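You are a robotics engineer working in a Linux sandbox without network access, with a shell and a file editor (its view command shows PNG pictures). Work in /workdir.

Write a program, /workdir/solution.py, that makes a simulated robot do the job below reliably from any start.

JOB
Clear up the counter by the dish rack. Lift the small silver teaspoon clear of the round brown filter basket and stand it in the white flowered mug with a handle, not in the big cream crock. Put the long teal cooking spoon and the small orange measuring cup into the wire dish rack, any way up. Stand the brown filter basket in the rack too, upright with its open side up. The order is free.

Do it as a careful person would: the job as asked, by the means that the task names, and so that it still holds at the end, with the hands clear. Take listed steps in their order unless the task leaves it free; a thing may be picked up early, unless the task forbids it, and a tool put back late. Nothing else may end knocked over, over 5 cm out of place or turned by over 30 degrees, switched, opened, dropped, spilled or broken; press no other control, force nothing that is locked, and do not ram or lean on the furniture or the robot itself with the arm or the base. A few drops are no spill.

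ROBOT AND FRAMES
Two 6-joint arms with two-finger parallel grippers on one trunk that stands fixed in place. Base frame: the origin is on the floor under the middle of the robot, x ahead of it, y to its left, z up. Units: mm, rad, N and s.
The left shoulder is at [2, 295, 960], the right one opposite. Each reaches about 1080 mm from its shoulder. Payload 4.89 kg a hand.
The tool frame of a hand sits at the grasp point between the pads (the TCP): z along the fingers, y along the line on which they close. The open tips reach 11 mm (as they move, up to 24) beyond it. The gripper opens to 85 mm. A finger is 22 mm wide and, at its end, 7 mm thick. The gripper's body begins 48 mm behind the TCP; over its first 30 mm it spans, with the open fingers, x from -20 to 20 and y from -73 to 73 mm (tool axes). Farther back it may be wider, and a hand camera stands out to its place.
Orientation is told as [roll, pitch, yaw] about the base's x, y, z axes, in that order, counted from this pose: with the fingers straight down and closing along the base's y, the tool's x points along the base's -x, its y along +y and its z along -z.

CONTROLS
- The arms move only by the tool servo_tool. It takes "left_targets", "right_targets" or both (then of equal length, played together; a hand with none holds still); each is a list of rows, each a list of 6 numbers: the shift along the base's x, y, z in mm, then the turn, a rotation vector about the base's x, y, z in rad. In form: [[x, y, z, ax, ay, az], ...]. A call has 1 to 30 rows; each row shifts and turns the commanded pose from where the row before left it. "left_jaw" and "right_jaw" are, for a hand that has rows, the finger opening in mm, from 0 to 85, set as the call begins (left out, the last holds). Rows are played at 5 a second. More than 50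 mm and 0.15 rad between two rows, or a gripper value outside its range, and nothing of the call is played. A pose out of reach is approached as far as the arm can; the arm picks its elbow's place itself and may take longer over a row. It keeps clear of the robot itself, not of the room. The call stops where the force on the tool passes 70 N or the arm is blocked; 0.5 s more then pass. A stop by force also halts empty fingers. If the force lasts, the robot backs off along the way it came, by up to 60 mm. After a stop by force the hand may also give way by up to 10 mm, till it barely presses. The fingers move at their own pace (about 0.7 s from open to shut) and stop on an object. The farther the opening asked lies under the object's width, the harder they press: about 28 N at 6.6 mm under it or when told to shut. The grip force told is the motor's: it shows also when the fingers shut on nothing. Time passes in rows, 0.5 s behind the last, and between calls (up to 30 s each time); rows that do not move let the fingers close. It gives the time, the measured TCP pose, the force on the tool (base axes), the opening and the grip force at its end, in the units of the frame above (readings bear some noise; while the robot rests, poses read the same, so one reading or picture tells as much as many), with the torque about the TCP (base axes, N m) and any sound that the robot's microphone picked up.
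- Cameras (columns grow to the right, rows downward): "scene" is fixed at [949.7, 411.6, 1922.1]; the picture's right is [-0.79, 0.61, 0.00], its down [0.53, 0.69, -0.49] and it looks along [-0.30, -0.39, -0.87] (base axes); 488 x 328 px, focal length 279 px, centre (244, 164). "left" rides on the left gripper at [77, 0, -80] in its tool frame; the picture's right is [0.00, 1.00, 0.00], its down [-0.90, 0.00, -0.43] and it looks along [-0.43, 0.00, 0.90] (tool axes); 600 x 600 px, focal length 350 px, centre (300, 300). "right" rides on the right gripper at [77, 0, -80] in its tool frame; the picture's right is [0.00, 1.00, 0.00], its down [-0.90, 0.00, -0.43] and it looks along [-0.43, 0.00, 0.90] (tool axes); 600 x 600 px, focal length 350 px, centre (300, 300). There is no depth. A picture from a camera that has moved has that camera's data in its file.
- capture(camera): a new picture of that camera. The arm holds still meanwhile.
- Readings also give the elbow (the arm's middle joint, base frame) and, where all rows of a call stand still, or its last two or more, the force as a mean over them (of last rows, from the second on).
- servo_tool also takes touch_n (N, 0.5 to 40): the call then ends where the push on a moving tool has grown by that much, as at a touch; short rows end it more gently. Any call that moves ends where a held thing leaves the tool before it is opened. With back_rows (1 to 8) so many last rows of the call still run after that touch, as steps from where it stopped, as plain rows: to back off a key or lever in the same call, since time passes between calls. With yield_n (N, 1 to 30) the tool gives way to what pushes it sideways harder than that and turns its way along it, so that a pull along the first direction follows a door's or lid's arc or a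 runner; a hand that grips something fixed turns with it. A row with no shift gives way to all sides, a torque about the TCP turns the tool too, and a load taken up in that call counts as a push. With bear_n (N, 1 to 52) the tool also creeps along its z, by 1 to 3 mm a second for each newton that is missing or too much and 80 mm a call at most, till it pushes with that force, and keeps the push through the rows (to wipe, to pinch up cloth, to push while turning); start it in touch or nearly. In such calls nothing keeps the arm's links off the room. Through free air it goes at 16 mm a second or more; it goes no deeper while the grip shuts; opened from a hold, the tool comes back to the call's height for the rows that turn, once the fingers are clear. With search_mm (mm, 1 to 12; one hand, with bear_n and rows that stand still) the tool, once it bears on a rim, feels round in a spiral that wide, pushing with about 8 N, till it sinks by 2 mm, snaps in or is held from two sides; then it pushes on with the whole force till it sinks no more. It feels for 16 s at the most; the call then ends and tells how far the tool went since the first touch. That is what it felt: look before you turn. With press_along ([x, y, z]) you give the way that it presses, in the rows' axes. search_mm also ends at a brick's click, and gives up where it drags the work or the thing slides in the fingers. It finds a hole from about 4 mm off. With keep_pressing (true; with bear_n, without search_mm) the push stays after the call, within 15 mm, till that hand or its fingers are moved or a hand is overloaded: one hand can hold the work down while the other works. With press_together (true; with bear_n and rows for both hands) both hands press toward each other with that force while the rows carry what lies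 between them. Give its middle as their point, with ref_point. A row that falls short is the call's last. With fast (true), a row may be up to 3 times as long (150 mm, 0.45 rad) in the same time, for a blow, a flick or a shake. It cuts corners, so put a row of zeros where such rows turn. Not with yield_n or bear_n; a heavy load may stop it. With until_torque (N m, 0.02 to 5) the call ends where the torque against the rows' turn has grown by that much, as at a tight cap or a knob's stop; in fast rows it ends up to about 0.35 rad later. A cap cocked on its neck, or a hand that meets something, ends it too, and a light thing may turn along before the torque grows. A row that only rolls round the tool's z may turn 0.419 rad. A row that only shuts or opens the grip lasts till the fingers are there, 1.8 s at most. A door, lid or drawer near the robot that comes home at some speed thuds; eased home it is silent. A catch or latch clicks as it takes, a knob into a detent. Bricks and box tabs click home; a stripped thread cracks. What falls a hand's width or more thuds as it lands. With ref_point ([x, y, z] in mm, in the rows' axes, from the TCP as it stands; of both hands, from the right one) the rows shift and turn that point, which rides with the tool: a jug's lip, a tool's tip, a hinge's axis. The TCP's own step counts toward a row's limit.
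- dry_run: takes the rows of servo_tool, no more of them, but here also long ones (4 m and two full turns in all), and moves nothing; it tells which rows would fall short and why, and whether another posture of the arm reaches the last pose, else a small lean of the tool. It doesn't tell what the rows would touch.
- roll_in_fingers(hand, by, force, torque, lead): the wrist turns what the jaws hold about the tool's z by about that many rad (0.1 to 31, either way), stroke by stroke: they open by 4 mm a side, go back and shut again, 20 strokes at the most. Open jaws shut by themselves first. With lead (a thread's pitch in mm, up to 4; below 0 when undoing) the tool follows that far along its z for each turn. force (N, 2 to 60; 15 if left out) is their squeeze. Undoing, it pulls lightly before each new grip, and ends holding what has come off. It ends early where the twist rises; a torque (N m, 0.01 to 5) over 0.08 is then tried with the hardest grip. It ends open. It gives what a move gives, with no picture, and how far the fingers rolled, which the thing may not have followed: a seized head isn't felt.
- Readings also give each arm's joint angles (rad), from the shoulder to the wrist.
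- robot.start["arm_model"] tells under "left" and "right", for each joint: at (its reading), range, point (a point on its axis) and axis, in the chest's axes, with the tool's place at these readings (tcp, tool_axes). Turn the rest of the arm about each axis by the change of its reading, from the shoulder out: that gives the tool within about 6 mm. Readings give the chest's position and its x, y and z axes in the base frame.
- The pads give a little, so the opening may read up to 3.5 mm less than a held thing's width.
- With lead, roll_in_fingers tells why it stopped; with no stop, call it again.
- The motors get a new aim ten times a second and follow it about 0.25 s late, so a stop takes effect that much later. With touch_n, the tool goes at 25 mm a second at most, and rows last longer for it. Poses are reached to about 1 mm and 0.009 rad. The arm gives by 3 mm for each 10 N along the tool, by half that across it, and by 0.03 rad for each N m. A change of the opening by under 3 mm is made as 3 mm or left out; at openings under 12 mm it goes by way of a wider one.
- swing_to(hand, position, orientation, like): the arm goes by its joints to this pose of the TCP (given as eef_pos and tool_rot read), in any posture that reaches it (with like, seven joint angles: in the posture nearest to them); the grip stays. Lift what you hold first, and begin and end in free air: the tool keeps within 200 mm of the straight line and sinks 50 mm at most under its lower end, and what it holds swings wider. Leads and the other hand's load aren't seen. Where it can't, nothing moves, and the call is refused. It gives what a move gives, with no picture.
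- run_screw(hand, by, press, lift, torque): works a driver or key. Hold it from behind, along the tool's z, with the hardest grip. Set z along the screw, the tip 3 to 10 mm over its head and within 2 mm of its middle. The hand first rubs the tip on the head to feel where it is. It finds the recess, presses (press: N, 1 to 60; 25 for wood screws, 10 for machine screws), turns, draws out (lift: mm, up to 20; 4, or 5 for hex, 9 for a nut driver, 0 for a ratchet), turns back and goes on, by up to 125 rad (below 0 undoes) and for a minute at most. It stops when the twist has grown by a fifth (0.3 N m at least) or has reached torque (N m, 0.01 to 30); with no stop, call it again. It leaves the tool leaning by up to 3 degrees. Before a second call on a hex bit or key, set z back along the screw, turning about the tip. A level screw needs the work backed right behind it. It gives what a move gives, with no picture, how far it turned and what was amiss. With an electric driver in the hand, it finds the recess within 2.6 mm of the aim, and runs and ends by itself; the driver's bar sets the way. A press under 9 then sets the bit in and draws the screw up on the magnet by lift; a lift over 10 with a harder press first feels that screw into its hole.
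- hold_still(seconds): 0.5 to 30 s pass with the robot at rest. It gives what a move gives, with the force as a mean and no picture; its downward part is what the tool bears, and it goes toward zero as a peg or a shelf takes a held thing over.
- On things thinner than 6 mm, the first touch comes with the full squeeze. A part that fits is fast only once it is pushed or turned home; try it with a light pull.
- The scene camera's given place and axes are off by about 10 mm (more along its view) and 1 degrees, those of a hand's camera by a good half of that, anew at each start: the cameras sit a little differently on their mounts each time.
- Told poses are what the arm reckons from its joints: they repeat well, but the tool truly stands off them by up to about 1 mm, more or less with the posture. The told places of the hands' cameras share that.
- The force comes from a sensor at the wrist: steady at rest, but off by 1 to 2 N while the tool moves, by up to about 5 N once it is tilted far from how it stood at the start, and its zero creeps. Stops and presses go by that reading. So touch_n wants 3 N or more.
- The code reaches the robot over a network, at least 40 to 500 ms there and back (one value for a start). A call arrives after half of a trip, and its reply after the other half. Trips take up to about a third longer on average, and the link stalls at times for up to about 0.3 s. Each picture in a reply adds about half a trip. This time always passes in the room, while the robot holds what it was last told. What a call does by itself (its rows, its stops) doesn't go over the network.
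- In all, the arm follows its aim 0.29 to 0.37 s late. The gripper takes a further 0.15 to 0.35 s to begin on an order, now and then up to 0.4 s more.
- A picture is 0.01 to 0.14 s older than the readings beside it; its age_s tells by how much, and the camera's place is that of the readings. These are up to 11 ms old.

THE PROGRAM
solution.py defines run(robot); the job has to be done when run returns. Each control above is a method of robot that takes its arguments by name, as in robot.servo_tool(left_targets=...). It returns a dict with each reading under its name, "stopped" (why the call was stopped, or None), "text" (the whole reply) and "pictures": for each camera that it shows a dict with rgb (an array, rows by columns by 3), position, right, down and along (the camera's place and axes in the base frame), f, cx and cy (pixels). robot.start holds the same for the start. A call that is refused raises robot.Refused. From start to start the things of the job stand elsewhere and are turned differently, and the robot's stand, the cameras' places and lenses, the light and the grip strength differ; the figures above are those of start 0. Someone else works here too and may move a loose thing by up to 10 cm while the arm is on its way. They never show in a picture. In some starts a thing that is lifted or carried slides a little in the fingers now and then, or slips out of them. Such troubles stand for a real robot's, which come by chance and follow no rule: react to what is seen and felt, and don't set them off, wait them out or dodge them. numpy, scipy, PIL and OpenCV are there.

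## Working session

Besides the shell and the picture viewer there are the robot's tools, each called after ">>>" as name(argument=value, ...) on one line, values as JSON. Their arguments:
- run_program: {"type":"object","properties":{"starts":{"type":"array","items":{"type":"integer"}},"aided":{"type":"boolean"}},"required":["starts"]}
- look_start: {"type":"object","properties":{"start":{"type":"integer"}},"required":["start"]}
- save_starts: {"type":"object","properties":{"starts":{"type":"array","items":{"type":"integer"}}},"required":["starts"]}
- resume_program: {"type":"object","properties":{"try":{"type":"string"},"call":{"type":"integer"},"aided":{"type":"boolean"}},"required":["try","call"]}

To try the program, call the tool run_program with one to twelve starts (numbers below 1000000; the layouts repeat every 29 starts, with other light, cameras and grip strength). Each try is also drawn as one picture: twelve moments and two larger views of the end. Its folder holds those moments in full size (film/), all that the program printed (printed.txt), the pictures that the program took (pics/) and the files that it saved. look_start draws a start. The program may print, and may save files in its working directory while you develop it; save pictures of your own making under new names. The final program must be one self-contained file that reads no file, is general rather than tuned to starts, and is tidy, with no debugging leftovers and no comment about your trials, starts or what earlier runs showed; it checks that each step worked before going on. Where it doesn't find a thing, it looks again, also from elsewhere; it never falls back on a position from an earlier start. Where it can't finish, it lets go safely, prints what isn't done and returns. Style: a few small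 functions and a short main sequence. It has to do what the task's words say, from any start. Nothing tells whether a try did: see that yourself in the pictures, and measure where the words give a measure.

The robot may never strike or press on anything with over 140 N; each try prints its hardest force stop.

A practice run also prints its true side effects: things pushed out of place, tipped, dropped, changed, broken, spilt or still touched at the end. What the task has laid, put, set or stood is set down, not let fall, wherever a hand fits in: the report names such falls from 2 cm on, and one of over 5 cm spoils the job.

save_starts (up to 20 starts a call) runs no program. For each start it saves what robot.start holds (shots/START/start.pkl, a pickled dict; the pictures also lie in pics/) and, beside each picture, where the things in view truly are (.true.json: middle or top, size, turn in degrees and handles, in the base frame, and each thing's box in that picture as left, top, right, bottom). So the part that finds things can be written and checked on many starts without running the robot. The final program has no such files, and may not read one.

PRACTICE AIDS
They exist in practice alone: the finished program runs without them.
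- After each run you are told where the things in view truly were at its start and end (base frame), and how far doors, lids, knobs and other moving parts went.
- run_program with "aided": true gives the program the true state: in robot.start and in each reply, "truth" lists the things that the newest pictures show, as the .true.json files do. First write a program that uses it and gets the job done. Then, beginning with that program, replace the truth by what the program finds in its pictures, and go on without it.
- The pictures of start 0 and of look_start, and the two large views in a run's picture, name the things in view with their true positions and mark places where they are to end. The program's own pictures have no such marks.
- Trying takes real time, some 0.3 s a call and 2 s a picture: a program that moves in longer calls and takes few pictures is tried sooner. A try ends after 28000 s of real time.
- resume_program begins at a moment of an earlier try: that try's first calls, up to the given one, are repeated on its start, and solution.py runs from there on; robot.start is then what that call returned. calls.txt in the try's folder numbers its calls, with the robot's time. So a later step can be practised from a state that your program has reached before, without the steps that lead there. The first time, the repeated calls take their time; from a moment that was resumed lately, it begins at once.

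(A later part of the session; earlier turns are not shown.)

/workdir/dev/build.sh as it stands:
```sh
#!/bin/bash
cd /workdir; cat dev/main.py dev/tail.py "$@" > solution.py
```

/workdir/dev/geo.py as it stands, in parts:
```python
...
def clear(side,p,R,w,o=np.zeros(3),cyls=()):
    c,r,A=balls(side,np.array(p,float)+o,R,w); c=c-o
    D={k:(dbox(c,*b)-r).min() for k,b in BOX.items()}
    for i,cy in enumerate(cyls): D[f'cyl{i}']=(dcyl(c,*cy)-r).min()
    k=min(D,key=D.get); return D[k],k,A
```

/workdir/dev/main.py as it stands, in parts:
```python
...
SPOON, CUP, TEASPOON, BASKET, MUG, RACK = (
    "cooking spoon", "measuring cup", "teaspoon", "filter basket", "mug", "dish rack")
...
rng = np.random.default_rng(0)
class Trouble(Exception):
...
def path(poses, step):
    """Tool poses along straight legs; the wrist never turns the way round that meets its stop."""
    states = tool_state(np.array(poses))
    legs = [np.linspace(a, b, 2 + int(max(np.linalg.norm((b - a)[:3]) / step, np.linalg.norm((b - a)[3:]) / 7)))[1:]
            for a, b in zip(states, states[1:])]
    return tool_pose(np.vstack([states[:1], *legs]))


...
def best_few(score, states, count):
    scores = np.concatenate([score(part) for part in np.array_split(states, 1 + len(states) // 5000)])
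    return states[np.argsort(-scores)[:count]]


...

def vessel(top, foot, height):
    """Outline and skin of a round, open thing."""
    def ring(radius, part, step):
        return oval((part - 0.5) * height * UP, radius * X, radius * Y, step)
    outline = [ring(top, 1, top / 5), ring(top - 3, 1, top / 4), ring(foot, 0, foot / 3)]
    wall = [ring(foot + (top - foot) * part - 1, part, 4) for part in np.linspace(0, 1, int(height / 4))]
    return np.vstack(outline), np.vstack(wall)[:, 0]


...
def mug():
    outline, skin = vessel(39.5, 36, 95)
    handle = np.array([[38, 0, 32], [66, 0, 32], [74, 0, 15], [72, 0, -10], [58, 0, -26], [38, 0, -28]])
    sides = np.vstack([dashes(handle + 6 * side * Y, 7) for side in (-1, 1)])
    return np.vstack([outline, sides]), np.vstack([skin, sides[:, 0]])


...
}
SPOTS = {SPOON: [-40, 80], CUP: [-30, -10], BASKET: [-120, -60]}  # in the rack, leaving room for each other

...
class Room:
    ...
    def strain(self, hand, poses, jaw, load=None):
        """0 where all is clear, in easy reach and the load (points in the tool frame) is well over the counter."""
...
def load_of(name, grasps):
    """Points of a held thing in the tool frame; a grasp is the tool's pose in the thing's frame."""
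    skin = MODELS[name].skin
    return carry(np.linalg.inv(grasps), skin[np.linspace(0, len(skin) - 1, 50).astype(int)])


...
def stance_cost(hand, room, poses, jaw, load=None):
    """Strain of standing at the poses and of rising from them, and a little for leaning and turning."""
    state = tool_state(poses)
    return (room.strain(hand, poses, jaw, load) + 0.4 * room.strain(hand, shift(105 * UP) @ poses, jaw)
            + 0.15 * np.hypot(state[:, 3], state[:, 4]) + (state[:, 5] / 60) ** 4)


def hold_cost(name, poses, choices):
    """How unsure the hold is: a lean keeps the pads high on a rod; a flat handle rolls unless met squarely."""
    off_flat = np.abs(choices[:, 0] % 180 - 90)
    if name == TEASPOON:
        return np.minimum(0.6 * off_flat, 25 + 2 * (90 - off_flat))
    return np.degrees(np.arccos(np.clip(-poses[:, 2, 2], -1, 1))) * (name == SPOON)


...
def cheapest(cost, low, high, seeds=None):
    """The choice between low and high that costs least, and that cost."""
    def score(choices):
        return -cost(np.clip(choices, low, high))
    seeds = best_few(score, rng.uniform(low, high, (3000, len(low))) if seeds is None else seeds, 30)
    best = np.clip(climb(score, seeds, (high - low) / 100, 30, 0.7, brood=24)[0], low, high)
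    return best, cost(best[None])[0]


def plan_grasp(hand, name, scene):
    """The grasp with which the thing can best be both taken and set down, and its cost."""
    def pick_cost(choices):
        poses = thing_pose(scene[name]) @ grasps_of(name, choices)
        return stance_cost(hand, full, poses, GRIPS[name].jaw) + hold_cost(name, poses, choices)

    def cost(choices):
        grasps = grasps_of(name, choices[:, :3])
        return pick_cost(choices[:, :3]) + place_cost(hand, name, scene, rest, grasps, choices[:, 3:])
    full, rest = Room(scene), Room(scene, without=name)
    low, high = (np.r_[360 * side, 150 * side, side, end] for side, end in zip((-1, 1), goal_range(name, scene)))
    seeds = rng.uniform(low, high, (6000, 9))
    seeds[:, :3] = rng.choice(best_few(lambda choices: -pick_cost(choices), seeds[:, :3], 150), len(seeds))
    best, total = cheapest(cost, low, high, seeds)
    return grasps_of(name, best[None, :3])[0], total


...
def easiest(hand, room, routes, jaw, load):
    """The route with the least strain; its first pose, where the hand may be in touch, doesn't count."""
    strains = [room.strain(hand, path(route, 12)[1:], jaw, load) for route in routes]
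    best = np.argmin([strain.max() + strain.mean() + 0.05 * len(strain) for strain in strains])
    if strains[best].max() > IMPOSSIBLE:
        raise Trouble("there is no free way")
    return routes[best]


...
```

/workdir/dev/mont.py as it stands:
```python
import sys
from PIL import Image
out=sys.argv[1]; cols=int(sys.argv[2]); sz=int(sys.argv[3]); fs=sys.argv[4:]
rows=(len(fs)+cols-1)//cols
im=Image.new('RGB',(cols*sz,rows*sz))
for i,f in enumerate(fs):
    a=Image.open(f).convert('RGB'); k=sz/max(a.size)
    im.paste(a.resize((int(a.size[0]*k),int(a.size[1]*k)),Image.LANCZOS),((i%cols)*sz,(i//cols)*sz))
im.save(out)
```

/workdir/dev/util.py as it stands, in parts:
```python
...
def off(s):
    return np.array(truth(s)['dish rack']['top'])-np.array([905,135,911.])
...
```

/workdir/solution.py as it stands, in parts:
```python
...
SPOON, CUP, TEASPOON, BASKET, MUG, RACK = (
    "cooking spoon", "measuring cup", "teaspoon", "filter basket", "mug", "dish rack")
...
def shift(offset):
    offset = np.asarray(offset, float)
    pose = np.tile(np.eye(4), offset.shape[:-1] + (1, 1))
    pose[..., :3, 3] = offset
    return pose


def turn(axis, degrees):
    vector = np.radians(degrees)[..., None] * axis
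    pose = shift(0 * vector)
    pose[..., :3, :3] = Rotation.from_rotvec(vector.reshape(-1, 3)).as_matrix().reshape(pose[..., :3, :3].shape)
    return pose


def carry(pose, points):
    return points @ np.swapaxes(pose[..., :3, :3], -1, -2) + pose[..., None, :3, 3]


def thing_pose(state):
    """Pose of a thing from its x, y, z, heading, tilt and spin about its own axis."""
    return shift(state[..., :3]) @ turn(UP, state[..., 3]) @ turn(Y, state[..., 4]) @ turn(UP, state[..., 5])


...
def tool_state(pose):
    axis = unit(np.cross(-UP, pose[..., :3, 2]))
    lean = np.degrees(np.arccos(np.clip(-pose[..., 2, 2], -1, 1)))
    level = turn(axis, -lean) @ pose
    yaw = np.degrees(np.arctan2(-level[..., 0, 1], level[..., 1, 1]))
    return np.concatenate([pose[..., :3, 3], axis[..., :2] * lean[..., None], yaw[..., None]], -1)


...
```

```bash
cd /workdir && python3 - <<'EOF'
s=open('dev/main.py').read()
def rep(a,b,n=1):
    global s
    assert s.count(a)==n,(s.count(a),a); s=s.replace(a,b)
rep("[strain.max() + strain.mean() + 0.05 * len(strain) for strain in strains]","[strain.max() + 0.05 * np.sum(strain + 3) for strain in strains]")
rep('''    return np.vstack(outline), np.vstack(wall)[:, 0]
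''','''    bottom = [ring(radius, 0, 4) for radius in np.arange(2, foot - 2, 4)]
    return np.vstack(outline), np.vstack(bottom + wall)[:, 0]
''')
rep("len(skin) - 1, 50)","len(skin) - 1, 70)")
rep("+ 0.15 * np.hypot(state[:, 3], state[:, 4]) + (state[:, 5] / 60) ** 4)","+ 0.15 * np.hypot(state[:, 3], state[:, 4]) + 0.4 * np.maximum(state[:, 4], 0) + (state[:, 5] / 60) ** 4)")
rep('''    seeds = rng.uniform(low, high, (6000, 9))
    seeds[:, :3] = rng.choice(best_few(lambda choices: -pick_cost(choices), seeds[:, :3], 150), len(seeds))
''','''    seeds = rng.uniform(low, high, (12000, 9))
    seeds[:, :3] = rng.choice(best_few(lambda choices: -pick_cost(choices), seeds[:, :3], 800), len(seeds))
    if name in SPOTS:
        seeds[::2, 3:5] = scene[RACK][:2] + SPOTS[name] + rng.normal(0, 15, (len(seeds) // 2, 2))
''')
rep("if seeds is None else seeds, 30)","if seeds is None else seeds, 40)")
open('dev/main.py','w').write(s)
EOF
(python3 -W ignore dev/sim.py 0 9 2 > /tmp/s1 &  python3 -W ignore dev/sim.py 5 13 25 > /tmp/s2; wait); cat /tmp/s1 /tmp/s2 | cut -c1-170; python3 - <<'EOF'
import sys; sys.path.insert(0,'/workdir/dev')
import util
print({s:tuple(util.off(s)[:2].astype(int).tolist()) for s in range(29)})
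EOF
```

```text
0 [0. 0.] survey [0. 0. 0. 0. 0. 0.]
   cooking  101 [690.  90. 926. -10. -19. -89.] [912. 209. 927.  18. -12.  -5.] [1. 0.] [ 0. 14.  0.  4.] [-15.   8.  42.] [-20. -20. -20.] 6.3
   measurin 36 [ 652. -192.  928.   17.  -33.   28.] [907. 121. 940.  19. -32.  31.] [0. 0.] [ 0. 26.  0. 18.] [ 0.  0. 45.] [  0.   0. -20.] 7.1
   teaspoon 83 [847. -80. 970.   9. -73.  95.] [ 804. -339. 1027.  -43.  -92.   -5.] [ 3. 36.] [ 0. 19. 11.  0.] [-43.  -5.  12.] [-20.   0.   0.] 11.6
   filter b 52 [ 836. -102.  965.   12.  -19.   32.] [810. 118. 977.   7. -21.  18.] [0. 0.] [0. 0. 0. 0.] [ 0.  0. 75.] [  0.   0. -20.] 10.4
9 [ 50. -50.] survey [0. 0. 0. 0. 0. 0.]
   cooking  118 [691.  92. 925. -19. -18. -90.] [904. 215. 926.  14. -22. -10.] [9. 1.] [ 0. 14.  1.  4.] [-14.  15.  40.] [  0. -20. -20.] 6.0
   measurin 40 [ 662. -225.  927.   22.  -35.   32.] [902. 120. 939.  24. -34.  35.] [0. 0.] [ 0. 15.  0.  9.] [ 0.  0. 45.] [  0.   0. -20.] 7.6
   teaspoon 83 [847. -80. 970.   9. -75.  95.] [ 851. -343. 1027.  -38.  -95.   -2.] [ 4. 36.] [ 0. 20. 20.  0.] [-43.  -5.  12.] [-20.   0. -20.] 13.6
   filter b 53 [842. -98. 965.  10. -25.  23.] [815. 120. 977.   5. -26.  10.] [0. 0.] [0. 0. 0. 0.] [ 0.  0. 75.] [  0.   0. -20.] 11.4
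2 [ 0. 50.] survey [0. 0. 0. 0. 0. 0.]
   cooking  99 [690.  89. 926.  -7. -19. -88.] [913. 209. 927.  18.  -9.  -5.] [0. 0.] [ 0. 14.  0.  4.] [-15.   6.  42.] [  0. -20. -20.] 4.5
   measurin 43 [ 713. -173.  927.   21.  -37.   30.] [895. 120. 939.  24. -35.  35.] [0. 0.] [0. 0. 0. 0.] [ 0.  0. 45.] [  0.   0. -20.] 6.9
   teaspoon 82 [847. -80. 970.   9. -75.  95.] [ 737. -312. 1027.    8. -102.   24.] [ 4. 36.] [ 0. 20. 14.  0.] [-43.  -5.  12.] [-20.   0.   0.] 12.3
   filter b 60 [ 829. -107.  965.   24.  -26.   43.] [827. 120. 977.   5. -35.   8.] [0. 0.] [0. 0. 0. 0.] [ 0.  0. 75.] [  0.   0. -20.] 9.6
5 [ 0. 50.] survey [0. 0. 0. 0. 0. 0.]
   cooking  99 [690.  89. 926.  -7. -19. -88.] [913. 209. 927.  18.  -9.  -5.] [0. 0.] [ 0. 14.  0.  4.] [-15.   6.  42.] [  0. -20. -20.] 6.1
   measurin 43 [ 687. -337.  927.   -0.  -43.   -0.] [897. 120. 939.  24. -35.  35.] [0. 0.] [0. 0. 0. 0.] [  0.   0. 105.] [  0.   0. -20.] 8.8
   teaspoon 83 [847. -81. 970.   8. -74.  95.] [ 834. -317. 1027.  -41.  -94.   -4.] [ 4. 36.] [ 1. 22. 66.  0.] [-43.  -5.  12.] [-20.   0. -20.] 11.6
   filter b 60 [ 835. -102.  965.   18.  -28.   33.] [824. 118. 977.   6. -33.  10.] [0. 1.] [0. 0. 0. 0.] [ 0.  0. 75.] [  0.   0. -20.] 10.3
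13 [  0. -50.] survey [0. 0. 0. 0. 0. 0.]
   cooking  102 [690.  90. 926. -11. -19. -89.] [912. 214. 927.  17. -14.  -9.] [1. 1.] [ 0. 14.  0.  4.] [-14.   8.  42.] [-20. -20. -20.] 6.1
   measurin 34 [ 702. -165.  929.  -12.  -28.  -23.] [909. 122. 941.  15. -27.  29.] [0. 0.] [0. 0. 0. 0.] [ 0.  0. 75.] [  0.   0. -20.] 7.6
   teaspoon 83 [847. -81. 970.   8. -74.  95.] [ 810. -405. 1027.  -19. -100.    9.] [ 4. 36.] [ 1. 22. 29.  0.] [-43.  -5.  12.] [-20.   0. -20.] 11.3
   filter b 51 [ 830. -106.  965.   11.  -13.   41.] [810. 117. 977.   5. -16.  18.] [0. 0.] [0. 0. 0. 0.] [ 0.  0. 45.] [-20. -20. -20.] 9.5
25 [ 0. 50.] survey [0. 0. 0. 0. 0. 0.]
   cooking  98 [690.  88. 926.  -4. -19. -88.] [913. 213. 927.  18.  -8.  -8.] [0. 0.] [ 0. 14.  0.  4.] [-15.   3.  42.] [  0. -20. -20.] 5.5
   measurin 43 [ 821. -308.  927.  -36.  -24.  -56.] [897. 119. 939.  24. -35.  35.] [0. 0.] [0. 0. 0. 0.] [  0.   0. 105.] [  0.   0. -20.] 7.6
   teaspoon 82 [847. -80. 970.   9. -74.  95.] [ 660. -316. 1027.  -27.  -98.    4.] [ 3. 36.] [ 0. 20. 28. 13.] [-43.  -5.  12.] [-20.   0.   0.] 13.2
   filter b 60 [ 837. -101.  965.   18.  -30.   31.] [826. 119. 977.   4. -35.   7.] [0. 1.] [0. 0. 0. 0.] [ 0.  0. 75.] [  0.   0. -20.] 9.0
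{0: (0, 0), 1: (-50, 0), 2: (0, 50), 3: (0, 0), 4: (0, -50), 5: (0, 50), 6: (0, 50), 7: (0, 0), 8: (-50, 0), 9: (50, -50), 10: (0, 0), 11: (50, 0), 12: (0, 0), 13: (0, -50), 14: (0, 50), 15: (0, 50), 16: (-50, -50), 17: (0, -50), 18: (-50, 0), 19: (50, 0), 20: (0, 50), 21: (0, -50), 22: (-50, 0), 23: (0, 50), 24: (-50, 0), 25: (0, 50), 26: (-50, 0), 27: (-50, 0), 28: (-50, 0)}
```

```bash
cd /workdir && python3 - <<'EOF'
s=open('dev/main.py').read()
def rep(a,b,n=1):
    global s
    assert s.count(a)==n,(s.count(a),a); s=s.replace(a,b)
rep('''def vessel(top, foot, height):''','''def vessel(top, foot, height, bottom=True):''')
rep('''    bottom = [ring(radius, 0, 4) for radius in np.arange(2, foot - 2, 4)]
    return np.vstack(outline), np.vstack(bottom + wall)[:, 0]
''','''    floor = [ring(radius, 0, 4) for radius in np.arange(2, foot - 2, 4) if bottom]
    return np.vstack(outline), np.vstack(floor + wall)[:, 0]
''')
rep("vessel(39.5, 36, 95)","vessel(39.5, 36, 95, bottom=False)")
rep('''    return np.degrees(np.arccos(np.clip(-poses[:, 2, 2], -1, 1))) * (name == SPOON)
''','''    lean = np.degrees(np.arccos(np.clip(-poses[:, 2, 2], -1, 1)))
    return (lean + 0.7 * np.abs(np.abs(choices[:, 1]) - 90)) * (name == SPOON)
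''')
rep("SPOON: [-40, 80]","SPOON: [-50, 80]")
rep("12000, 9)","8000, 9)"); rep("seeds[:, :3], 800)","seeds[:, :3], 550)")
open('dev/main.py','w').write(s)
EOF
(python3 -W ignore dev/sim.py 0 9 2 > /tmp/s1 &  python3 -W ignore dev/sim.py 16 11 25 > /tmp/s2; wait); cat /tmp/s1 /tmp/s2 | cut -c1-170
```

```text
0 [0. 0.] survey [0. 0. 0. 0. 0. 0.]
   cooking  103 [690.  88. 926.  -5. -19. -88.] [903. 214. 927.  18.  -9.  -8.] [0. 0.] [ 0. 14.  1.  4.] [-15.   4.  42.] [  0. -20. -20.] 5.1
   measurin 36 [ 652. -192.  928.   19.  -32.   30.] [908. 121. 940.  19. -32.  31.] [0. 0.] [ 0. 26.  0. 18.] [  0.   0. 105.] [  0.   0. -20.] 6.0
   teaspoon 43 [847. -80. 970.   9. -74.  95.] [ 816. -382. 1036.  -20.  -83.  -13.] [3. 0.] [ 0. 19.  0.  0.] [-43.  -5.  12.] [-20.   0.   0.] 10.2
   filter b 52 [ 839. -100.  965.   11.  -20.   28.] [810. 119. 977.   7. -22.  17.] [0. 0.] [0. 0. 0. 0.] [ 0.  0. 75.] [  0. -20. -20.] 9.5
9 [ 50. -50.] survey [0. 0. 0. 0. 0. 0.]
   cooking  127 [691.  92. 925. -18. -18. -90.] [899. 215. 926.  15. -21. -10.] [7. 1.] [ 0. 14.  1.  4.] [-14.  14.  41.] [  0. -20. -20.] 4.2
   measurin 40 [ 660. -220.  927.   -3.  -41.   -4.] [902. 120. 939.  24. -34.  35.] [0. 0.] [ 0. 15.  0.  9.] [ 0.  0. 45.] [  0.   0. -20.] 6.9
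   teaspoon 43 [847. -80. 970.   9. -75.  95.] [ 850. -371. 1035.   -8.  -87.    2.] [4. 0.] [ 0. 20.  1.  0.] [-43.  -5.  11.] [-55.   0. -20.] 12.2
   filter b 53 [843. -98. 965.  10. -25.  22.] [815. 120. 977.   5. -26.  11.] [0. 0.] [0. 0. 0. 0.] [ 0.  0. 75.] [  0.   0. -20.] 9.0
2 [ 0. 50.] survey [0. 0. 0. 0. 0. 0.]
   cooking  100 [690.  88. 926.  -3. -19. -88.] [904. 212. 927.  18.  -6.  -7.] [0. 0.] [ 0. 14.  0.  4.] [-15.   2.  42.] [  0. -20. -20.] 4.3
   measurin 42 [ 714. -174.  927.   25.  -35.   36.] [897. 120. 939.  25. -35.  35.] [0. 0.] [0. 0. 0. 0.] [  0.   0. 105.] [  0.   0. -20.] 5.5
   teaspoon 43 [846. -80. 969.   9. -79.  95.] [ 770. -346. 1036.    4.  -84.    2.] [6. 0.] [ 1. 22.  0.  0.] [-44.  -5.   8.] [-20.   0.   0.] 12.5
   filter b 60 [ 830. -106.  965.   23.  -27.   41.] [827. 120. 977.   5. -35.   8.] [0. 0.] [0. 0. 0. 0.] [ 0.  0. 75.] [  0.   0. -20.] 9.0
16 [-50. -50.] survey [0. 0. 0. 0. 0. 0.]
   cooking  98 [690.  87. 926.  -1. -19. -87.] [905. 211. 927.  19.  -4.  -6.] [0. 0.] [ 0. 14.  0.  4.] [-15.   1.  42.] [  0. -20. -20.] 5.2
   measurin 31 [ 647. -174.  930.    9.  -19.   24.] [910. 123. 942.  10. -19.  27.] [0. 0.] [ 0. 37.  0. 27.] [ 0.  0. 75.] [  0.   0. -20.] 6.7
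   teaspoon 45 [846. -80. 969.   9. -79.  95.] [ 689. -365. 1035.   39.  -73.   28.] [6. 2.] [ 1. 23.  2.  2.] [-44.  -5.   8.] [-20.   0.   0.] 12.2
   filter b 51 [ 830. -106.  965.   11.  -13.   41.] [810. 117. 977.   5. -16.  19.] [0. 0.] [0. 0. 0. 0.] [ 0.  0. 45.] [-20. -20.   0.] 8.3
11 [50.  0.] survey [0. 0. 0. 0. 0. 0.]
   cooking  118 [690.  91. 926. -15. -19. -90.] [901. 214. 927.  16. -18. -10.] [3. 1.] [ 0. 14.  1.  4.] [-14.  11.  41.] [  0. -20. -20.] 4.5
   measurin 48 [ 788. -258.  927.  -11.  -43.  -15.] [886. 120. 939.  28. -34.  39.] [0. 0.] [0. 0. 0. 0.] [ 0.  0. 45.] [  0.   0. -20.] 5.6
   teaspoon 43 [847. -80. 970.   9. -75.  95.] [ 743. -416. 1036.    1.  -85.   -1.] [4. 0.] [ 0. 20.  0.  0.] [-43.  -5.  11.] [-55.   0.   0.] 10.9
   filter b 65 [ 833. -104.  965.   22.  -29.   37.] [827. 114. 977.   4. -37.   6.] [0. 2.] [0. 0. 4. 0.] [ 0.  0. 75.] [  0.   0. -20.] 10.6
25 [ 0. 50.] survey [0. 0. 0. 0. 0. 0.]
   cooking  100 [690.  88. 926.  -3. -20. -88.] [904. 212. 927.  19.  -6.  -7.] [0. 0.] [ 0. 14.  0.  4.] [-15.   2.  42.] [  0. -20. -20.] 4.3
   measurin 43 [ 820. -308.  927.  -34.  -27.  -51.] [897. 120. 939.  24. -35.  35.] [0. 0.] [0. 0. 0. 0.] [  0.   0. 105.] [  0.   0. -20.] 6.6
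   teaspoon 46 [847. -80. 970.   9. -74.  95.] [ 686. -346. 1035.   46.  -71.   34.] [3. 2.] [ 0. 19.  2.  2.] [-43.  -5.  12.] [-20.   0.   0.] 12.2
   filter b 60 [ 836. -101.  965.   18.  -29.   32.] [825. 118. 977.   5. -34.   9.] [0. 1.] [0. 0. 0. 0.] [ 0.  0. 75.] [  0.   0. -20.] 8.0
```

```bash
cd /workdir && ls runs/009_start0/pics | head -8; cat > dev/tail.py <<'EOF'


# ================= development wrapper (not part of the final program)
import time, pickle, traceback
np.set_printoptions(precision=1, suppress=True, linewidth=200)
_LOG = open("log.txt", "w")
_TRUTH = {}
_TN = {"cooking spoon": SPOON, "quarter cup measure": CUP, "teaspoon": TEASPOON, "coffee filter basket": BASKET, "mug": MUG}
def log(*a): print(*a, file=_LOG, flush=True)
class _Proxy:
    def __init__(s, r): s.r = r; s.start = r.start; s.Refused = r.Refused; s.n = 0; s.hook = None
    def capture(s, **k):
        s.n += 1; l = s.r.capture(**k)
        for t in l.get("truth", []):
            if t["name"] in _TN: _TRUTH[_TN[t["name"]]] = t
        return l
    def servo_tool(s, **k):
        s.n += 1
        l = s.r.servo_tool(**k); h = "left" if "left_targets" in k else "right"
        p = shift(l[h + "_eef_pos"]); p[:3, :3] = Rotation.from_euler("xyz", l[h + "_tool_rot"]).as_matrix()
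        log(" ", s.n, h[0], len(k[h + "_targets"]), {a: b for a, b in k.items() if "targets" not in a} or "", l["clock"], tool_state(p @ turn(Y, 180.0)),
            "F", l[h + "_contact_force"], "w", l[h + "_width"], l[h + "_gripper_force"], (l["stopped"] or "")[:70], *[x for x in l["text"].split("\n") if "heard" in x])
        if s.hook: l = s.hook(s, h, k, l) or l
        return l
def _wrap(name, show):
    f = globals()[name]
    def g(*a, **k):
        t = time.process_time()
        try: r = f(*a, **k)
        except Trouble as e:
            log(name, "TROUBLE", e); raise
        log(name, show(r, *a, **k), "t", round(time.process_time() - t, 1)); return r
    globals()[name] = g
_SURVEYS = []
def _pack(views): return [(v.eye, v.axes, v.focal, v.centre, cv2.imencode(".png", v.rgb)[1].tobytes()) for v in views]
def _save(kind, sc, views):
    _SURVEYS.append(kind); pickle.dump((dict(sc), _pack(views), dict(_TRUTH)), open(f"{kind}{len(_SURVEYS):02d}.pkl", "wb"))
def _true(n):
    t = _TRUTH.get(n); return f" true {t['centre']} yaw {t.get('yaw')} tilt {t.get('tilt')}" if t else ""
def _show_survey(r, *a):
    sc, views = r; _save("survey", sc, views)
    out = f"#{len(_SURVEYS)} {len(views)} views" + "".join(f"\n     {n} {q} {_match(n, thing_pose(q[None]), views)[0]:.2f}{_true(n)}" for n, q in sc.items())
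    _TRUTH.clear(); return out
_wrap("survey", _show_survey)
_wrap("fit_mount", lambda r, *a: r)
_wrap("find_rack", lambda r, *a: r)
_wrap("plan_grasp", lambda r, h, n, sc: (h.side, n, round(r[1]), tool_state(thing_pose(sc[n]) @ r[0])))
_wrap("plan_place", lambda r, *a: tool_state(r))
_wrap("look_closely", lambda r, h, n, *a: (r, _true(n)))
_wrap("pick_up", lambda r, h, n, sc, v, g: (r - g)[:3, 3])
_wrap("check_over_mug", lambda r, h, o, sc, g: (sc[MUG], carry(np.linalg.inv(r), np.array([[0, 0, -67.], [0, 0, 67]])).ravel(), carry(np.linalg.inv(g), np.array([[0, 0, -67.], [0, 0, 67]])).ravel()))
_wrap("set_down", lambda r, *a, **k: "")
_wrap("put_back", lambda r, *a, **k: "")
_match = match
def match(name, poses, views, blur=1.0, count=200):
    r = _match(name, poses, views, blur, count)
    if len(poses) == 1 and blur == 1.0: log("       m", name, len(views), poses[0, :3, 3], poses[0, :3, 2].round(2).tolist(), round(float(r[0]), 2))
    return r
_run = run
def run(robot):
    _run(_Proxy(robot))
EOF
cat > dev/lg.sh <<'EOF'
#!/bin/bash
# condensed log of a try
grep -v '^       m ' /workdir/runs/$1/log.txt | grep -v -E '^  [0-9]+ [lr] [0-9]+  [0-9.]+ \[.*F.*w [0-9.]+ [0-9.]+ $' | sed 's/the force on the tool changed.*/TOUCH/; s/stopped in row//; s/np.int64//; s/array//g; s/  */ /g' | cut -c1-170
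EOF
chmod +x dev/lg.sh; dev/build.sh; python3 -c "import ast;ast.parse(open('/workdir/solution.py').read())"
```

```text
000_left.json
000_left.png
000_right.json
000_right.png
000_scene.json
000_scene.png
002_left.json
002_left.png
```

>>> run_program(starts=[0,9,2,16], aided=true)

```text
start 0: the program ran to its end; ended at 712 s after 275 calls; force stops 0; side effects: none; picture: runs/011_start0/film.png
truly, at the start (base frame, mm): teaspoon middle [860.0, -141.0, 969.0], turned 180.0 degrees; mug middle [795.0, -367.0, 948.0], turned 134.0 degrees; cooking spoon middle [695.0, 97.0, 911.0], turned -177.0 degrees; dish rack top [905.0, 135.0, 911.0], turned 180.0 degrees; coffee filter basket middle [860.0, -140.0, 933.0], turned 180.0 degrees; quarter cup measure middle [659.0, -188.0, 918.0], turned 90.0 degrees
truly, at the end (base frame, mm): teaspoon middle [860.0, -141.0, 969.0], turned 180.0 degrees; mug middle [795.0, -367.0, 948.0], turned 134.0 degrees; cooking spoon middle [829.0, 183.0, 919.0], turned -140.0 degrees; dish rack top [905.0, 135.0, 911.0], turned 180.0 degrees; coffee filter basket middle [860.0, -140.0, 933.0], turned 180.0 degrees; quarter cup measure middle [814.0, 96.0, 930.0], turned 73.0 degrees
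truly, parts that move: glass cupboard left door turns from 0 (shut) to 95 (open) degrees: 0 at the start, 0 to 0 on the way, 0 at the end
cooking spoon: it slipped out of the fingers
cooking spoon: there is no free way
cooking spoon: there is no free way
cooking spoon: there is no free way
cooking spoon: there is no free way
teaspoon: something is in the way
teaspoon: the fingers did not get hold of it
teaspoon: something is in the way
teaspoon: something is in the way
teaspoon: something is in the way
filter basket: the teaspoon is still on it
filter basket: the teaspoon is still on it
not done: cooking spoon, teaspoon, filter basket

start 9: the program ran to its end; ended at 754 s after 256 calls; force stops 0; side effects: none; picture: runs/011_start9/film.png
truly, at the start (base frame, mm): teaspoon middle [910.0, -191.0, 969.0], turned 180.0 degrees; mug middle [890.0, -414.0, 948.0], turned 107.0 degrees; cooking spoon middle [745.0, 47.0, 911.0], turned -177.0 degrees; dish rack top [955.0, 85.0, 911.0], turned 180.0 degrees; coffee filter basket middle [910.0, -190.0, 933.0], turned 180.0 degrees; quarter cup measure middle [719.0, -271.0, 918.0], turned 127.0 degrees
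truly, at the end (base frame, mm): teaspoon middle [901.0, -206.0, 966.0], turned 176.0 degrees; mug middle [890.0, -414.0, 948.0], turned 107.0 degrees; cooking spoon middle [946.0, 171.0, 919.0], turned -98.0 degrees; dish rack top [955.0, 85.0, 911.0], turned -180.0 degrees; coffee filter basket middle [906.0, -190.0, 933.0], turned 179.0 degrees; quarter cup measure middle [957.0, 73.0, 930.0], turned 143.0 degrees
truly, parts that move: glass cupboard left door turns from 0 (shut) to 95 (open) degrees: 0 at the start, 0 to 0 on the way, 0 at the end; towel drawer slides from 0 (shut) to 402 (open) mm: -0 at the start, -0 to -0 on the way, -0 at the end
measuring cup: it is no longer where it was
teaspoon: the fingers did not get hold of it
teaspoon: the fingers did not get hold of it
teaspoon: something is in the way
teaspoon: there is no free way
teaspoon: there is no free way
filter basket: the teaspoon is still on it
filter basket: the teaspoon is still on it
not done: teaspoon, filter basket

start 2: the program ran to its end; ended at 810 s after 275 calls; force stops 0; side effects: cooking spoon was dropped, not set down; cooking spoon was let fall 12 cm into its place; picture: runs/011_start2/film.png
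truly, at the start (base frame, mm): teaspoon middle [860.0, -91.0, 969.0], turned 180.0 degrees; mug middle [745.0, -289.0, 948.0], turned 157.0 degrees; cooking spoon middle [695.0, 147.0, 911.0], turned -177.0 degrees; dish rack top [905.0, 185.0, 911.0], turned 180.0 degrees; coffee filter basket middle [860.0, -90.0, 933.0], turned 180.0 degrees; quarter cup measure middle [721.0, -119.0, 918.0], turned 39.0 degrees
truly, at the end (base frame, mm): teaspoon middle [860.0, -91.0, 969.0], turned 180.0 degrees; mug middle [745.0, -289.0, 948.0], turned 157.0 degrees; cooking spoon middle [690.0, 171.0, 917.0], turned -24.0 degrees; dish rack top [905.0, 185.0, 911.0], turned -180.0 degrees; coffee filter basket middle [860.0, -90.0, 933.0], turned 180.0 degrees; quarter cup measure middle [903.0, 173.0, 930.0], turned 59.0 degrees; peppercorns jar middle [665.0, -570.0, 943.0], turned -150.0 degrees
truly, parts that move: glass cupboard left door turns from 0 (shut) to 95 (open) degrees: 0 at the start, 0 to 0 on the way, 0 at the end
cooking spoon: it slipped out of the fingers
cooking spoon: there is no free way
cooking spoon: there is no free way
cooking spoon: there is no free way
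cooking spoon: there is no free way
teaspoon: something is in the way
teaspoon: something is in the way
teaspoon: the fingers did not get hold of it
teaspoon: something is in the way
teaspoon: something is in the way
filter basket: the teaspoon is still on it
filter basket: the teaspoon is still on it
not done: cooking spoon, teaspoon, filter basket

start 16: the program ran to its end; ended at 113 s after 53 calls; force stops 0; side effects: none; picture: runs/011_start16/film.png
truly, at the start (base frame, mm): teaspoon middle [810.0, -191.0, 969.0], turned 180.0 degrees; mug middle [645.0, -423.0, 948.0], turned -26.0 degrees; cooking spoon middle [645.0, 47.0, 911.0], turned -177.0 degrees; dish rack top [855.0, 85.0, 911.0], turned 180.0 degrees; coffee filter basket middle [810.0, -190.0, 933.0], turned 180.0 degrees; quarter cup measure middle [601.0, -222.0, 918.0], turned 85.0 degrees
truly, at the end (base frame, mm): teaspoon middle [810.0, -191.0, 969.0], turned 180.0 degrees; mug middle [645.0, -423.0, 948.0], turned -26.0 degrees; cooking spoon middle [842.0, 166.0, 919.0], turned -97.0 degrees; dish rack top [855.0, 85.0, 911.0], turned 180.0 degrees; coffee filter basket middle [810.0, -190.0, 933.0], turned 180.0 degrees; quarter cup measure middle [601.0, -222.0, 918.0], turned 85.0 degrees; dish rack middle [895.0, 85.0, 962.0], turned 180.0 degrees; drain board middle [865.0, 85.0, 908.0], turned 180.0 degrees; frying pan middle [1089.0, 85.0, 1095.0], turned 0.0 degrees; sponge caddy middle [1115.0, 410.0, 938.0], turned 180.0 degrees; glass cupboard left door middle [838.0, -376.0, 1459.0], turned to 0.0 degrees (shut 0.0, open 95.0)
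truly, parts that move: glass cupboard left door turns from 0 (shut) to 95 (open) degrees: 0 at the start, 0 to 0 on the way, 0 at the end
stopped: there is no free way
not done: cooking spoon, measuring cup, teaspoon, filter basket
```

```bash
cd /workdir && dev/lg.sh 011_start0 | grep -v -E 'dish rack|^ mug|^ filter|^ measuring' | head -90
```

```text
fit_mount (([-4.2, 5.5, 2.4, -0.7, -0.2, -1.2]), (1307)) t 3.3
find_rack [942.8 128.2 900. -1.2 0. 0. ] t 5.0
fit_mount (([-2.2, -2.9, 0.8, 0.3, 0.7, -0.3]), (2482)) t 2.8
survey #1 6 views
 cooking spoon [693.7 95.6 912.9 93.1 89.7 189.5] 0.69 true [695.0, 97.0, 911.0] yaw -177.0 tilt 0
 teaspoon [ 859.6 -144.4 968.3 90. 91. 174.5] 0.46 true [860.0, -141.0, 969.0] yaw 180.0 tilt 0 t 13.7
plan_grasp ('left', 'cooking spoon', 104, ([689.3, 87.4, 928. , -6.5, -18. , -88.2])) t 2.6
 41 l 1 {'left_jaw': 21} 82.2 [ 480.8 309.6 1230.1 -0.2 -10.1 0.1] F [0.1, -0.3, 0.1] w 21.3 0.1 
 43 l 15 {'touch_n': 7} 91.2 [676.2 92.4 970.5 -6.6 -18. -88.1] F [-0.4, 0.2, 0.6] w 21.3 0.1 
look_closely (([-0.2, -0.1, -4.7]), ' true [695.0, 97.0, 911.0] yaw -177.0 tilt 0') t 0.3
 45 l 25 {'touch_n': 4} 96.9 [686.4 88.5 932.7 -6.6 -18. -88.1] F [-1.0, -0.3, 0.8] w 21.3 0.0 23 (left hand): TOUCH
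 47 l 1 {'left_jaw': 0} 99.4 [686.4 88.2 931.8 -6.2 -18.5 -88.2] F [-0.8, 0.1, 3.2] w 11.9 27.8 
pick_up [ 6.9 -3.8 1.1] t 0.4
plan_place [900.6 203.7 933. 26.3 -11.2 -9.2] t 0.6
 49 l 15 105.9 [ 830.1 172.8 1069.7 17.6 -13.1 -30.1] F [-0.5, 0.7, 0.0] w 0.0 22.1 11 (left hand): the held thing left the tool; the comma
set_down TROUBLE it slipped out of the fingers
survey #2 6 views
 cooking spoon [828. 180.9 918.6 130. 91.3 189.8] 0.56 true [829.0, 183.0, 919.0] yaw -140.0 tilt 7
 teaspoon [ 859.8 -144.8 968.4 90. 90.6 174.9] 0.46 true [860.0, -141.0, 969.0] yaw 180.0 tilt 0 t 13.3
plan_grasp ('left', 'cooking spoon', 104, ([834.7, 173.4, 934.9, -0.3, 0.7, 130. ])) t 2.2
pick_up TROUBLE there is no free way
survey #3 6 views
 cooking spoon [827.6 180. 921.7 130.8 88.9 190.3] 0.55 true [829.0, 183.0, 919.0] yaw -140.0 tilt 7
 teaspoon [ 859.3 -144.9 969.1 90.5 90.1 176.7] 0.45 true [860.0, -141.0, 969.0] yaw 180.0 tilt 0 t 13.2
plan_grasp ('left', 'cooking spoon', 107, ([834. , 173.5, 937.4, -3.6, -0.2, -49.1])) t 2.6
pick_up TROUBLE there is no free way
survey #4 6 views
 cooking spoon [827.7 181.4 918.5 129.8 91.6 190.1] 0.56 true [829.0, 183.0, 919.0] yaw -140.0 tilt 7
 teaspoon [ 859.6 -144.5 968.2 89.6 90.9 176.1] 0.46 true [860.0, -141.0, 969.0] yaw 180.0 tilt 0 t 12.7
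plan_grasp ('left', 'cooking spoon', 104, ([834. , 173.7, 934.8, -0. , -0.2, 129.8])) t 2.4
pick_up TROUBLE there is no free way
survey #5 6 views
 cooking spoon [827.1 180.5 921.7 130.5 89.3 190.5] 0.55 true [829.0, 183.0, 919.0] yaw -140.0 tilt 7
 teaspoon [ 859.4 -144.8 968.2 90. 90.4 177.7] 0.46 true [860.0, -141.0, 969.0] yaw 180.0 tilt 0 t 13.2
plan_grasp ('left', 'cooking spoon', 107, ([834. , 172.7, 937.6, 0.9, 1.5, 130.5])) t 2.6
pick_up TROUBLE there is no free way
survey #6 6 views
 cooking spoon [828. 181.1 918.7 130.1 91. 189.1] 0.55 true [829.0, 183.0, 919.0] yaw -140.0 tilt 7
 teaspoon [ 859.6 -144.9 968.4 90.1 90.6 176. ] 0.45 true [860.0, -141.0, 969.0] yaw 180.0 tilt 0 t 13.8
plan_grasp ('right', 'measuring cup', 99, ([ 657. , -192.6, 931. , 6.6, -12.5, 29.5])) t 3.5
 122 r 1 {'right_jaw': 76} 293.7 [ 480.4 -310.3 1229.5 0.1 -10.2 -0.3] F [-0.2, -0.8, 0.9] w 76.3 0.0 
 124 r 12 {'touch_n': 7} 300.6 [ 657.5 -192.5 976.7 6.3 -12.5 29.8] F [-0.6, -0.5, 2.0] w 75.9 0.1 
look_closely (([-0.3, 0.3, 0. ]), ' true [659.0, -188.0, 918.0] yaw 90.0 tilt 1') t 0.3
 126 r 23 {'touch_n': 4} 306.4 [ 657.3 -193. 933.2 6.5 -12.8 29.3] F [-0.6, -0.6, 2.3] w 75.9 0.0 
 128 r 1 {'right_jaw': 0} 309.6 [ 657.1 -192.9 931.1 6.8 -12.4 29.3] F [-0.5, -0.8, 1.7] w 53.2 27.6 
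pick_up [-0.5 -0.6 -0.9] t 0.4
plan_place [810.9 94.4 941.1 4.3 -13.9 15.8] t 1.8
 131 r 13 {'touch_n': 7} 322.6 [810. 94.6 986.1 4.6 -13.8 15.9] F [-0.5, -0.7, 1.4] w 52.8 26.1 
 132 r 29 {'touch_n': 4} 328.1 [810.3 94.9 944. 3.8 -13.9 16. ] F [-0.7, -0.4, 2.3] w 52.8 26.4 24 (right hand): TOUCH
 133 r 1 {'right_jaw': 76} 329.6 [810.3 94.8 944. 3.8 -13.9 16. ] F [-0.7, -0.3, 1.3] w 76.6 0.0 
set_down t 0.1
survey #7 6 views
 cooking spoon [828.1 181.2 918.1 130. 91.5 189.7] 0.55 true [829.0, 183.0, 919.0] yaw -140.0 tilt 7
 teaspoon [ 859.4 -144.8 968.3 90.2 90.5 175.5] 0.47 true [860.0, -141.0, 969.0] yaw 180.0 tilt 0 t 13.3
plan_grasp ('right', 'teaspoon', 48, ([845.7, -83.4, 971.1, 8.8, -75.7, 95.6])) t 6.8
 150 r 1 {'right_jaw': 26} 378.6 [ 480.5 -309.6 1230.4 0.3 -10. 0.2] F [-0.4, -0.7, 1.0] w 25.9 0.0 
 152 r 15 {'touch_n': 7} 388.8 [ 794.3 -87.3 1011.7 9.1 -76.9 95.5] F [0.5, 0.1, 4.6] w 25.9 0.1 15 (right hand): the arm was blocked (forearm on someth
pick_up TROUBLE something is in the way
survey #8 6 views
 cooking spoon [827.9 181.1 918.3 129.8 91.5 189.5] 0.54 true [829.0, 183.0, 919.0] yaw -140.0 tilt 7
 teaspoon [ 859.3 -144.7 968.3 90.4 90.3 177.3] 0.47 true [860.0, -141.0, 969.0] yaw 180.0 tilt 0 t 14.3
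plan_grasp ('right', 'teaspoon', 46, ([845.6, -83.4, 972.1, 9.1, -72.2, 95.5])) t 6.8
 169 r 1 {'right_jaw': 26} 437.4 [ 480.1 -310.2 1230.1 0.1 -10.1 -0.3] F [-0.2, -0.2, 1.1] w 25.9 0.1 
 171 r 15 {'touch_n': 7} 447.1 [803.2 -88. 985.9 9. -72. 95.3] F [0.1, 0.0, 4.6] w 25.9 0.1 
look_closely (([-0.1, 0.1, -0.1]), ' true [860.0, -141.0, 969.0] yaw 180.0 tilt 0') t 0.2
 173 r 23 {'touch_n': 4} 450.8 [811.8 -86. 998. 9.1 -72.2 95.3] F [-0.1, 0.1, 4.0] w 25.9 0.1 10 (right hand): the arm was blocked; the commanded pos
 174 r 1 {'right_jaw': 26} 451.8 [811.7 -85.9 998. 9.1 -72.2 95.3] F [0.0, 0.5, 4.0] w 25.9 0.1 
pick_up TROUBLE the fingers did not get hold of it
survey #9 6 views
 cooking spoon [826.6 181.1 921.5 130.3 90. 190.8] 0.55 true [829.0, 183.0, 919.0] yaw -140.0 tilt 7
 teaspoon [ 860. -144.9 968.1 90. 90.9 174.4] 0.46 true [860.0, -141.0, 969.0] yaw 180.0 tilt 0 t 12.7
plan_grasp ('right', 'teaspoon', 50, ([846.6, -83.3, 970.5, 8.3, -75.3, 95.6])) t 6.3
 191 r 1 {'right_jaw': 26} 499.0 [ 480.9 -309.7 1229.8 0.2 -9.9 0. ] F [-0.1, -1.2, 1.5] w 25.9 0.1 
 193 r 15 {'touch_n': 7} 509.3 [ 796. -87.4 1008.5 8.9 -76.2 95.7] F [-0.2, 0.5, 4.5] w 25.9 0.1 15 (right hand): the arm was blocked (forearm on someth
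pick_up TROUBLE something is in the way
survey #10 6 views
 cooking spoon [827.9 181.1 918.5 129.9 91.5 189.6] 0.54 true [829.0, 183.0, 919.0] yaw -140.0 tilt 7
 teaspoon [ 859.5 -144.5 968.7 89.8 90.8 174.2] 0.45 true [860.0, -141.0, 969.0] yaw 180.0 tilt 0 t 11.3
plan_grasp ('right', 'teaspoon', 50, ([846.1, -83.1, 971.2, 8.8, -75.5, 95.8])) t 5.4
 210 r 1 {'right_jaw': 26} 553.6 [ 479.6 -310.1 1230. 0. -9.7 -0. ] F [-0.1, 0.0, 0.3] w 25.9 0.1 
 212 r 15 {'touch_n': 7} 564.0 [ 795.1 -86.3 1009.3 9.1 -76.2 95.9] F [0.3, 0.3, 5.1] w 25.9 0.0 15 (right hand): the arm was blocked (forearm on someth
pick_up TROUBLE something is in the way
survey #11 6 views
 cooking spoon [827.9 180.9 919.3 130. 90.8 190.4] 0.54 true [829.0, 183.0, 919.0] yaw -140.0 tilt 7
 teaspoon [ 859.4 -144.9 968.5 90.2 90.5 176.5] 0.46 true [860.0, -141.0, 969.0] yaw 180.0 tilt 0 t 12.3
plan_grasp ('right', 'teaspoon', 47, ([845.7, -83.4, 971. , 8.7, -76.5, 95.6])) t 6.3
 229 r 1 {'right_jaw': 26} 610.2 [ 480.4 -309.9 1229.6 0.1 -9.8 0. ] F [0.2, 0.6, 0.7] w 25.9 0.1 
 231 r 16 {'touch_n': 7} 620.6 [ 804.1 -87.8 1021.1 8.8 -78. 95.3] F [-0.4, 0.6, 4.8] w 25.9 0.0 15 (right hand): the arm was blocked (forearm on someth
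pick_up TROUBLE something is in the way
survey #12 6 views
```

```bash
cd /workdir && tail -16 runs/011_start16/log.txt | cut -c1-200; dev/lg.sh 011_start2 | grep -B12 -A12 'slipped' | cut -c1-170 | head -50
```

```text
  43 l 15 {'touch_n': 7} 85.2 [624.5  37.9 969.3  -2.5 -20.  -87.4] F [1.1, -0.8, 0.2] w 20.5 0.0 
       m cooking spoon 1 [645.2  35.8 906.4] [-0.03, 1.0, -0.05] 0.8
       m cooking spoon 8 [644.6  45.1 908.5] [-0.05, 1.0, -0.04] 0.71
look_closely (array([-0.1, -0.7, -2.6]), ' true [645.0, 47.0, 911.0] yaw -177.0 tilt 0') t 0.3
  45 l 24 {'touch_n': 4} 90.6 [636.7  35.8 931.2  -2.3 -20.  -86.9] F [0.6, -1.0, 0.5] w 20.5 0.1 stopped in row 22 (left hand): the force on the tool changed by as muc
  46 l 1  91.5 [636.5  35.8 931.1  -2.3 -20.  -86.9] F [0.1, -0.6, 4.0] w 20.5 0.1 
  47 l 1 {'left_jaw': 0} 92.8 [636.5  35.8 930.   -2.1 -19.6 -87. ] F [0.3, -1.3, 2.9] w 12.2 41.2 
  48 l 11  95.6 [ 619.7   36.9 1066.9   -2.7  -19.9  -86.8] F [1.4, -1.2, -0.8] w 12.2 40.8 
pick_up [ 4.8 -3.8  0. ] t 0.4
plan_place [850.3 153.4 931.1  25.8  -5.6  -7.9] t 0.8
  49 l 15  100.2 [ 829.5  154.  1069.5   25.8   -6.    -8.5] F [1.9, 0.3, -0.9] w 12.2 40.6 
  50 l 13 {'touch_n': 7} 104.9 [851.1 153.3 976.5  25.9  -5.4  -7.6] F [2.0, 0.5, -1.1] w 12.2 40.5 
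  51 l 29 {'touch_n': 4} 109.8 [851.1 153.4 937.3  25.9  -5.5  -7.5] F [1.8, 0.6, 1.1] w 12.2 41.2 stopped in row 22 (left hand): the force on the tool changed by as muc
  52 l 1 {'left_jaw': 21} 111.1 [850.9 153.1 938.4  25.9  -5.5  -7.5] F [1.5, 0.3, 2.9] w 20.9 0.0 
  53 l 8  113.4 [ 830.4  153.5 1067.9   25.9   -5.7   -8. ] F [2.2, 0.4, -0.7] w 20.9 0.1 
set_down  t 0.1
 measuring cup [ 721.2 -118. 918.3 39.4 -0.6 180. ] 0.70 true [721.0, -119.0, 918.0] yaw 39.0 tilt 0
 cooking spoon [695.2 148.9 911.5 93. 90.7 183.7] 0.69 true [695.0, 147.0, 911.0] yaw -177.0 tilt 0
 teaspoon [860.4 -90.2 967.7 90.2 90.8 174.2] 0.52 true [860.0, -91.0, 969.0] yaw 180.0 tilt 0 t 14.0
plan_grasp ('left', 'cooking spoon', 102, ([690.4, 140.2, 926.7, -4.5, -19.4, -87.7])) t 2.4
 41 l 1 {'left_jaw': 21} 100.6 [ 479.8 309.7 1229.9 0. -10.2 0.2] F [-0.2, 0.3, -0.6] w 20.8 0.2 
 43 l 15 {'touch_n': 7} 110.2 [675.1 143.9 968.9 -4.7 -19.4 -87.8] F [0.8, 0.5, -0.2] w 20.8 0.0 
look_closely (([-0.3, 0. , -0.3]), ' true [695.0, 147.0, 911.0] yaw -177.0 tilt 0') t 0.3
 45 l 23 {'touch_n': 4} 116.5 [690.1 139.8 932.9 -4.6 -19.5 -87.3] F [0.4, -0.3, -0.6] w 20.8 0.0 23 (left hand): TOUCH
 47 l 1 {'left_jaw': 0} 119.5 [690. 139.7 931.9 -4.5 -19.7 -87.4] F [-0.1, 0.6, 1.9] w 12.0 31.2 
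pick_up [ 4.4 -0.5 -0.5] t 0.4
plan_place [905. 257.1 931.1 22.4 -7.3 -6.8] t 0.5
 49 l 15 125.4 [ 739.3 178.2 1067.3 4.4 -15.3 -61.4] F [-1.0, -0.2, 0.0] w 0.0 24.8 6 (left hand): the held thing left the tool; the comman
set_down TROUBLE it slipped out of the fingers
survey #2 6 views
 dish rack [943. 186.5 900. 0.6 0. 0. ] 0.51
 mug [ 762.7 -295.4 947.5 -23.1 0. 180. ] 0.75 true [745.0, -289.0, 948.0] yaw 157.0 tilt 0
 filter basket [861.2 -89.6 932.3 -29.9 -3. 180. ] 0.51 true [860.0, -90.0, 933.0] yaw 180.0 tilt 0
 measuring cup [ 721.6 -118. 918.2 15.4 -2.4 180. ] 0.69 true [721.0, -119.0, 918.0] yaw 39.0 tilt 0
 cooking spoon [690.4 172.1 914. 66.4 90.9 201.8] 0.61 true [690.0, 171.0, 917.0] yaw -24.0 tilt 170
 teaspoon [859.9 -90.6 968.6 90.1 90.3 176.2] 0.50 true [860.0, -91.0, 969.0] yaw 180.0 tilt 0 t 13.3
plan_grasp ('left', 'cooking spoon', 109, ([ 682.6, 166. , 929.4, -11.1, -14. , -114. ])) t 2.0
pick_up TROUBLE there is no free way
survey #3 6 views
 dish rack [943.4 185. 900. 0.6 0. 0. ] 0.52
 mug [ 762.6 -295.2 947.5 -23.1 0. 180. ] 0.75 true [745.0, -289.0, 948.0] yaw 157.0 tilt 0
```

```bash
cd /workdir && grep -n 'blocked' runs/011_start*/calls.txt | cut -c1-330 | head -5; ls runs/011_start0/film; python3 dev/mont.py /tmp/a.png 3 520 runs/011_start0/pics/044_left.png runs/011_start2/pics/044_left.png runs/011_start0/pics/172_right.png
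```

```text
00_0s.png
01_27s.png
02_48s.png
03_91s.png
04_118s.png
05_160s.png
06_222s.png
07_294s.png
08_379s.png
09_499s.png
10_588s.png
11_712s.pngTraceback (most recent call last):
  File "/workdir/dev/mont.py", line 7, in <module>
    a=Image.open(f).convert('RGB'); k=sz/max(a.size)
      ~~~~~~~~~~^^^
    fp = builtins.open(filename, "rb")
FileNotFoundError: [Errno 2] No such file or directory: 'runs/011_start0/pics/044_left.png'
```

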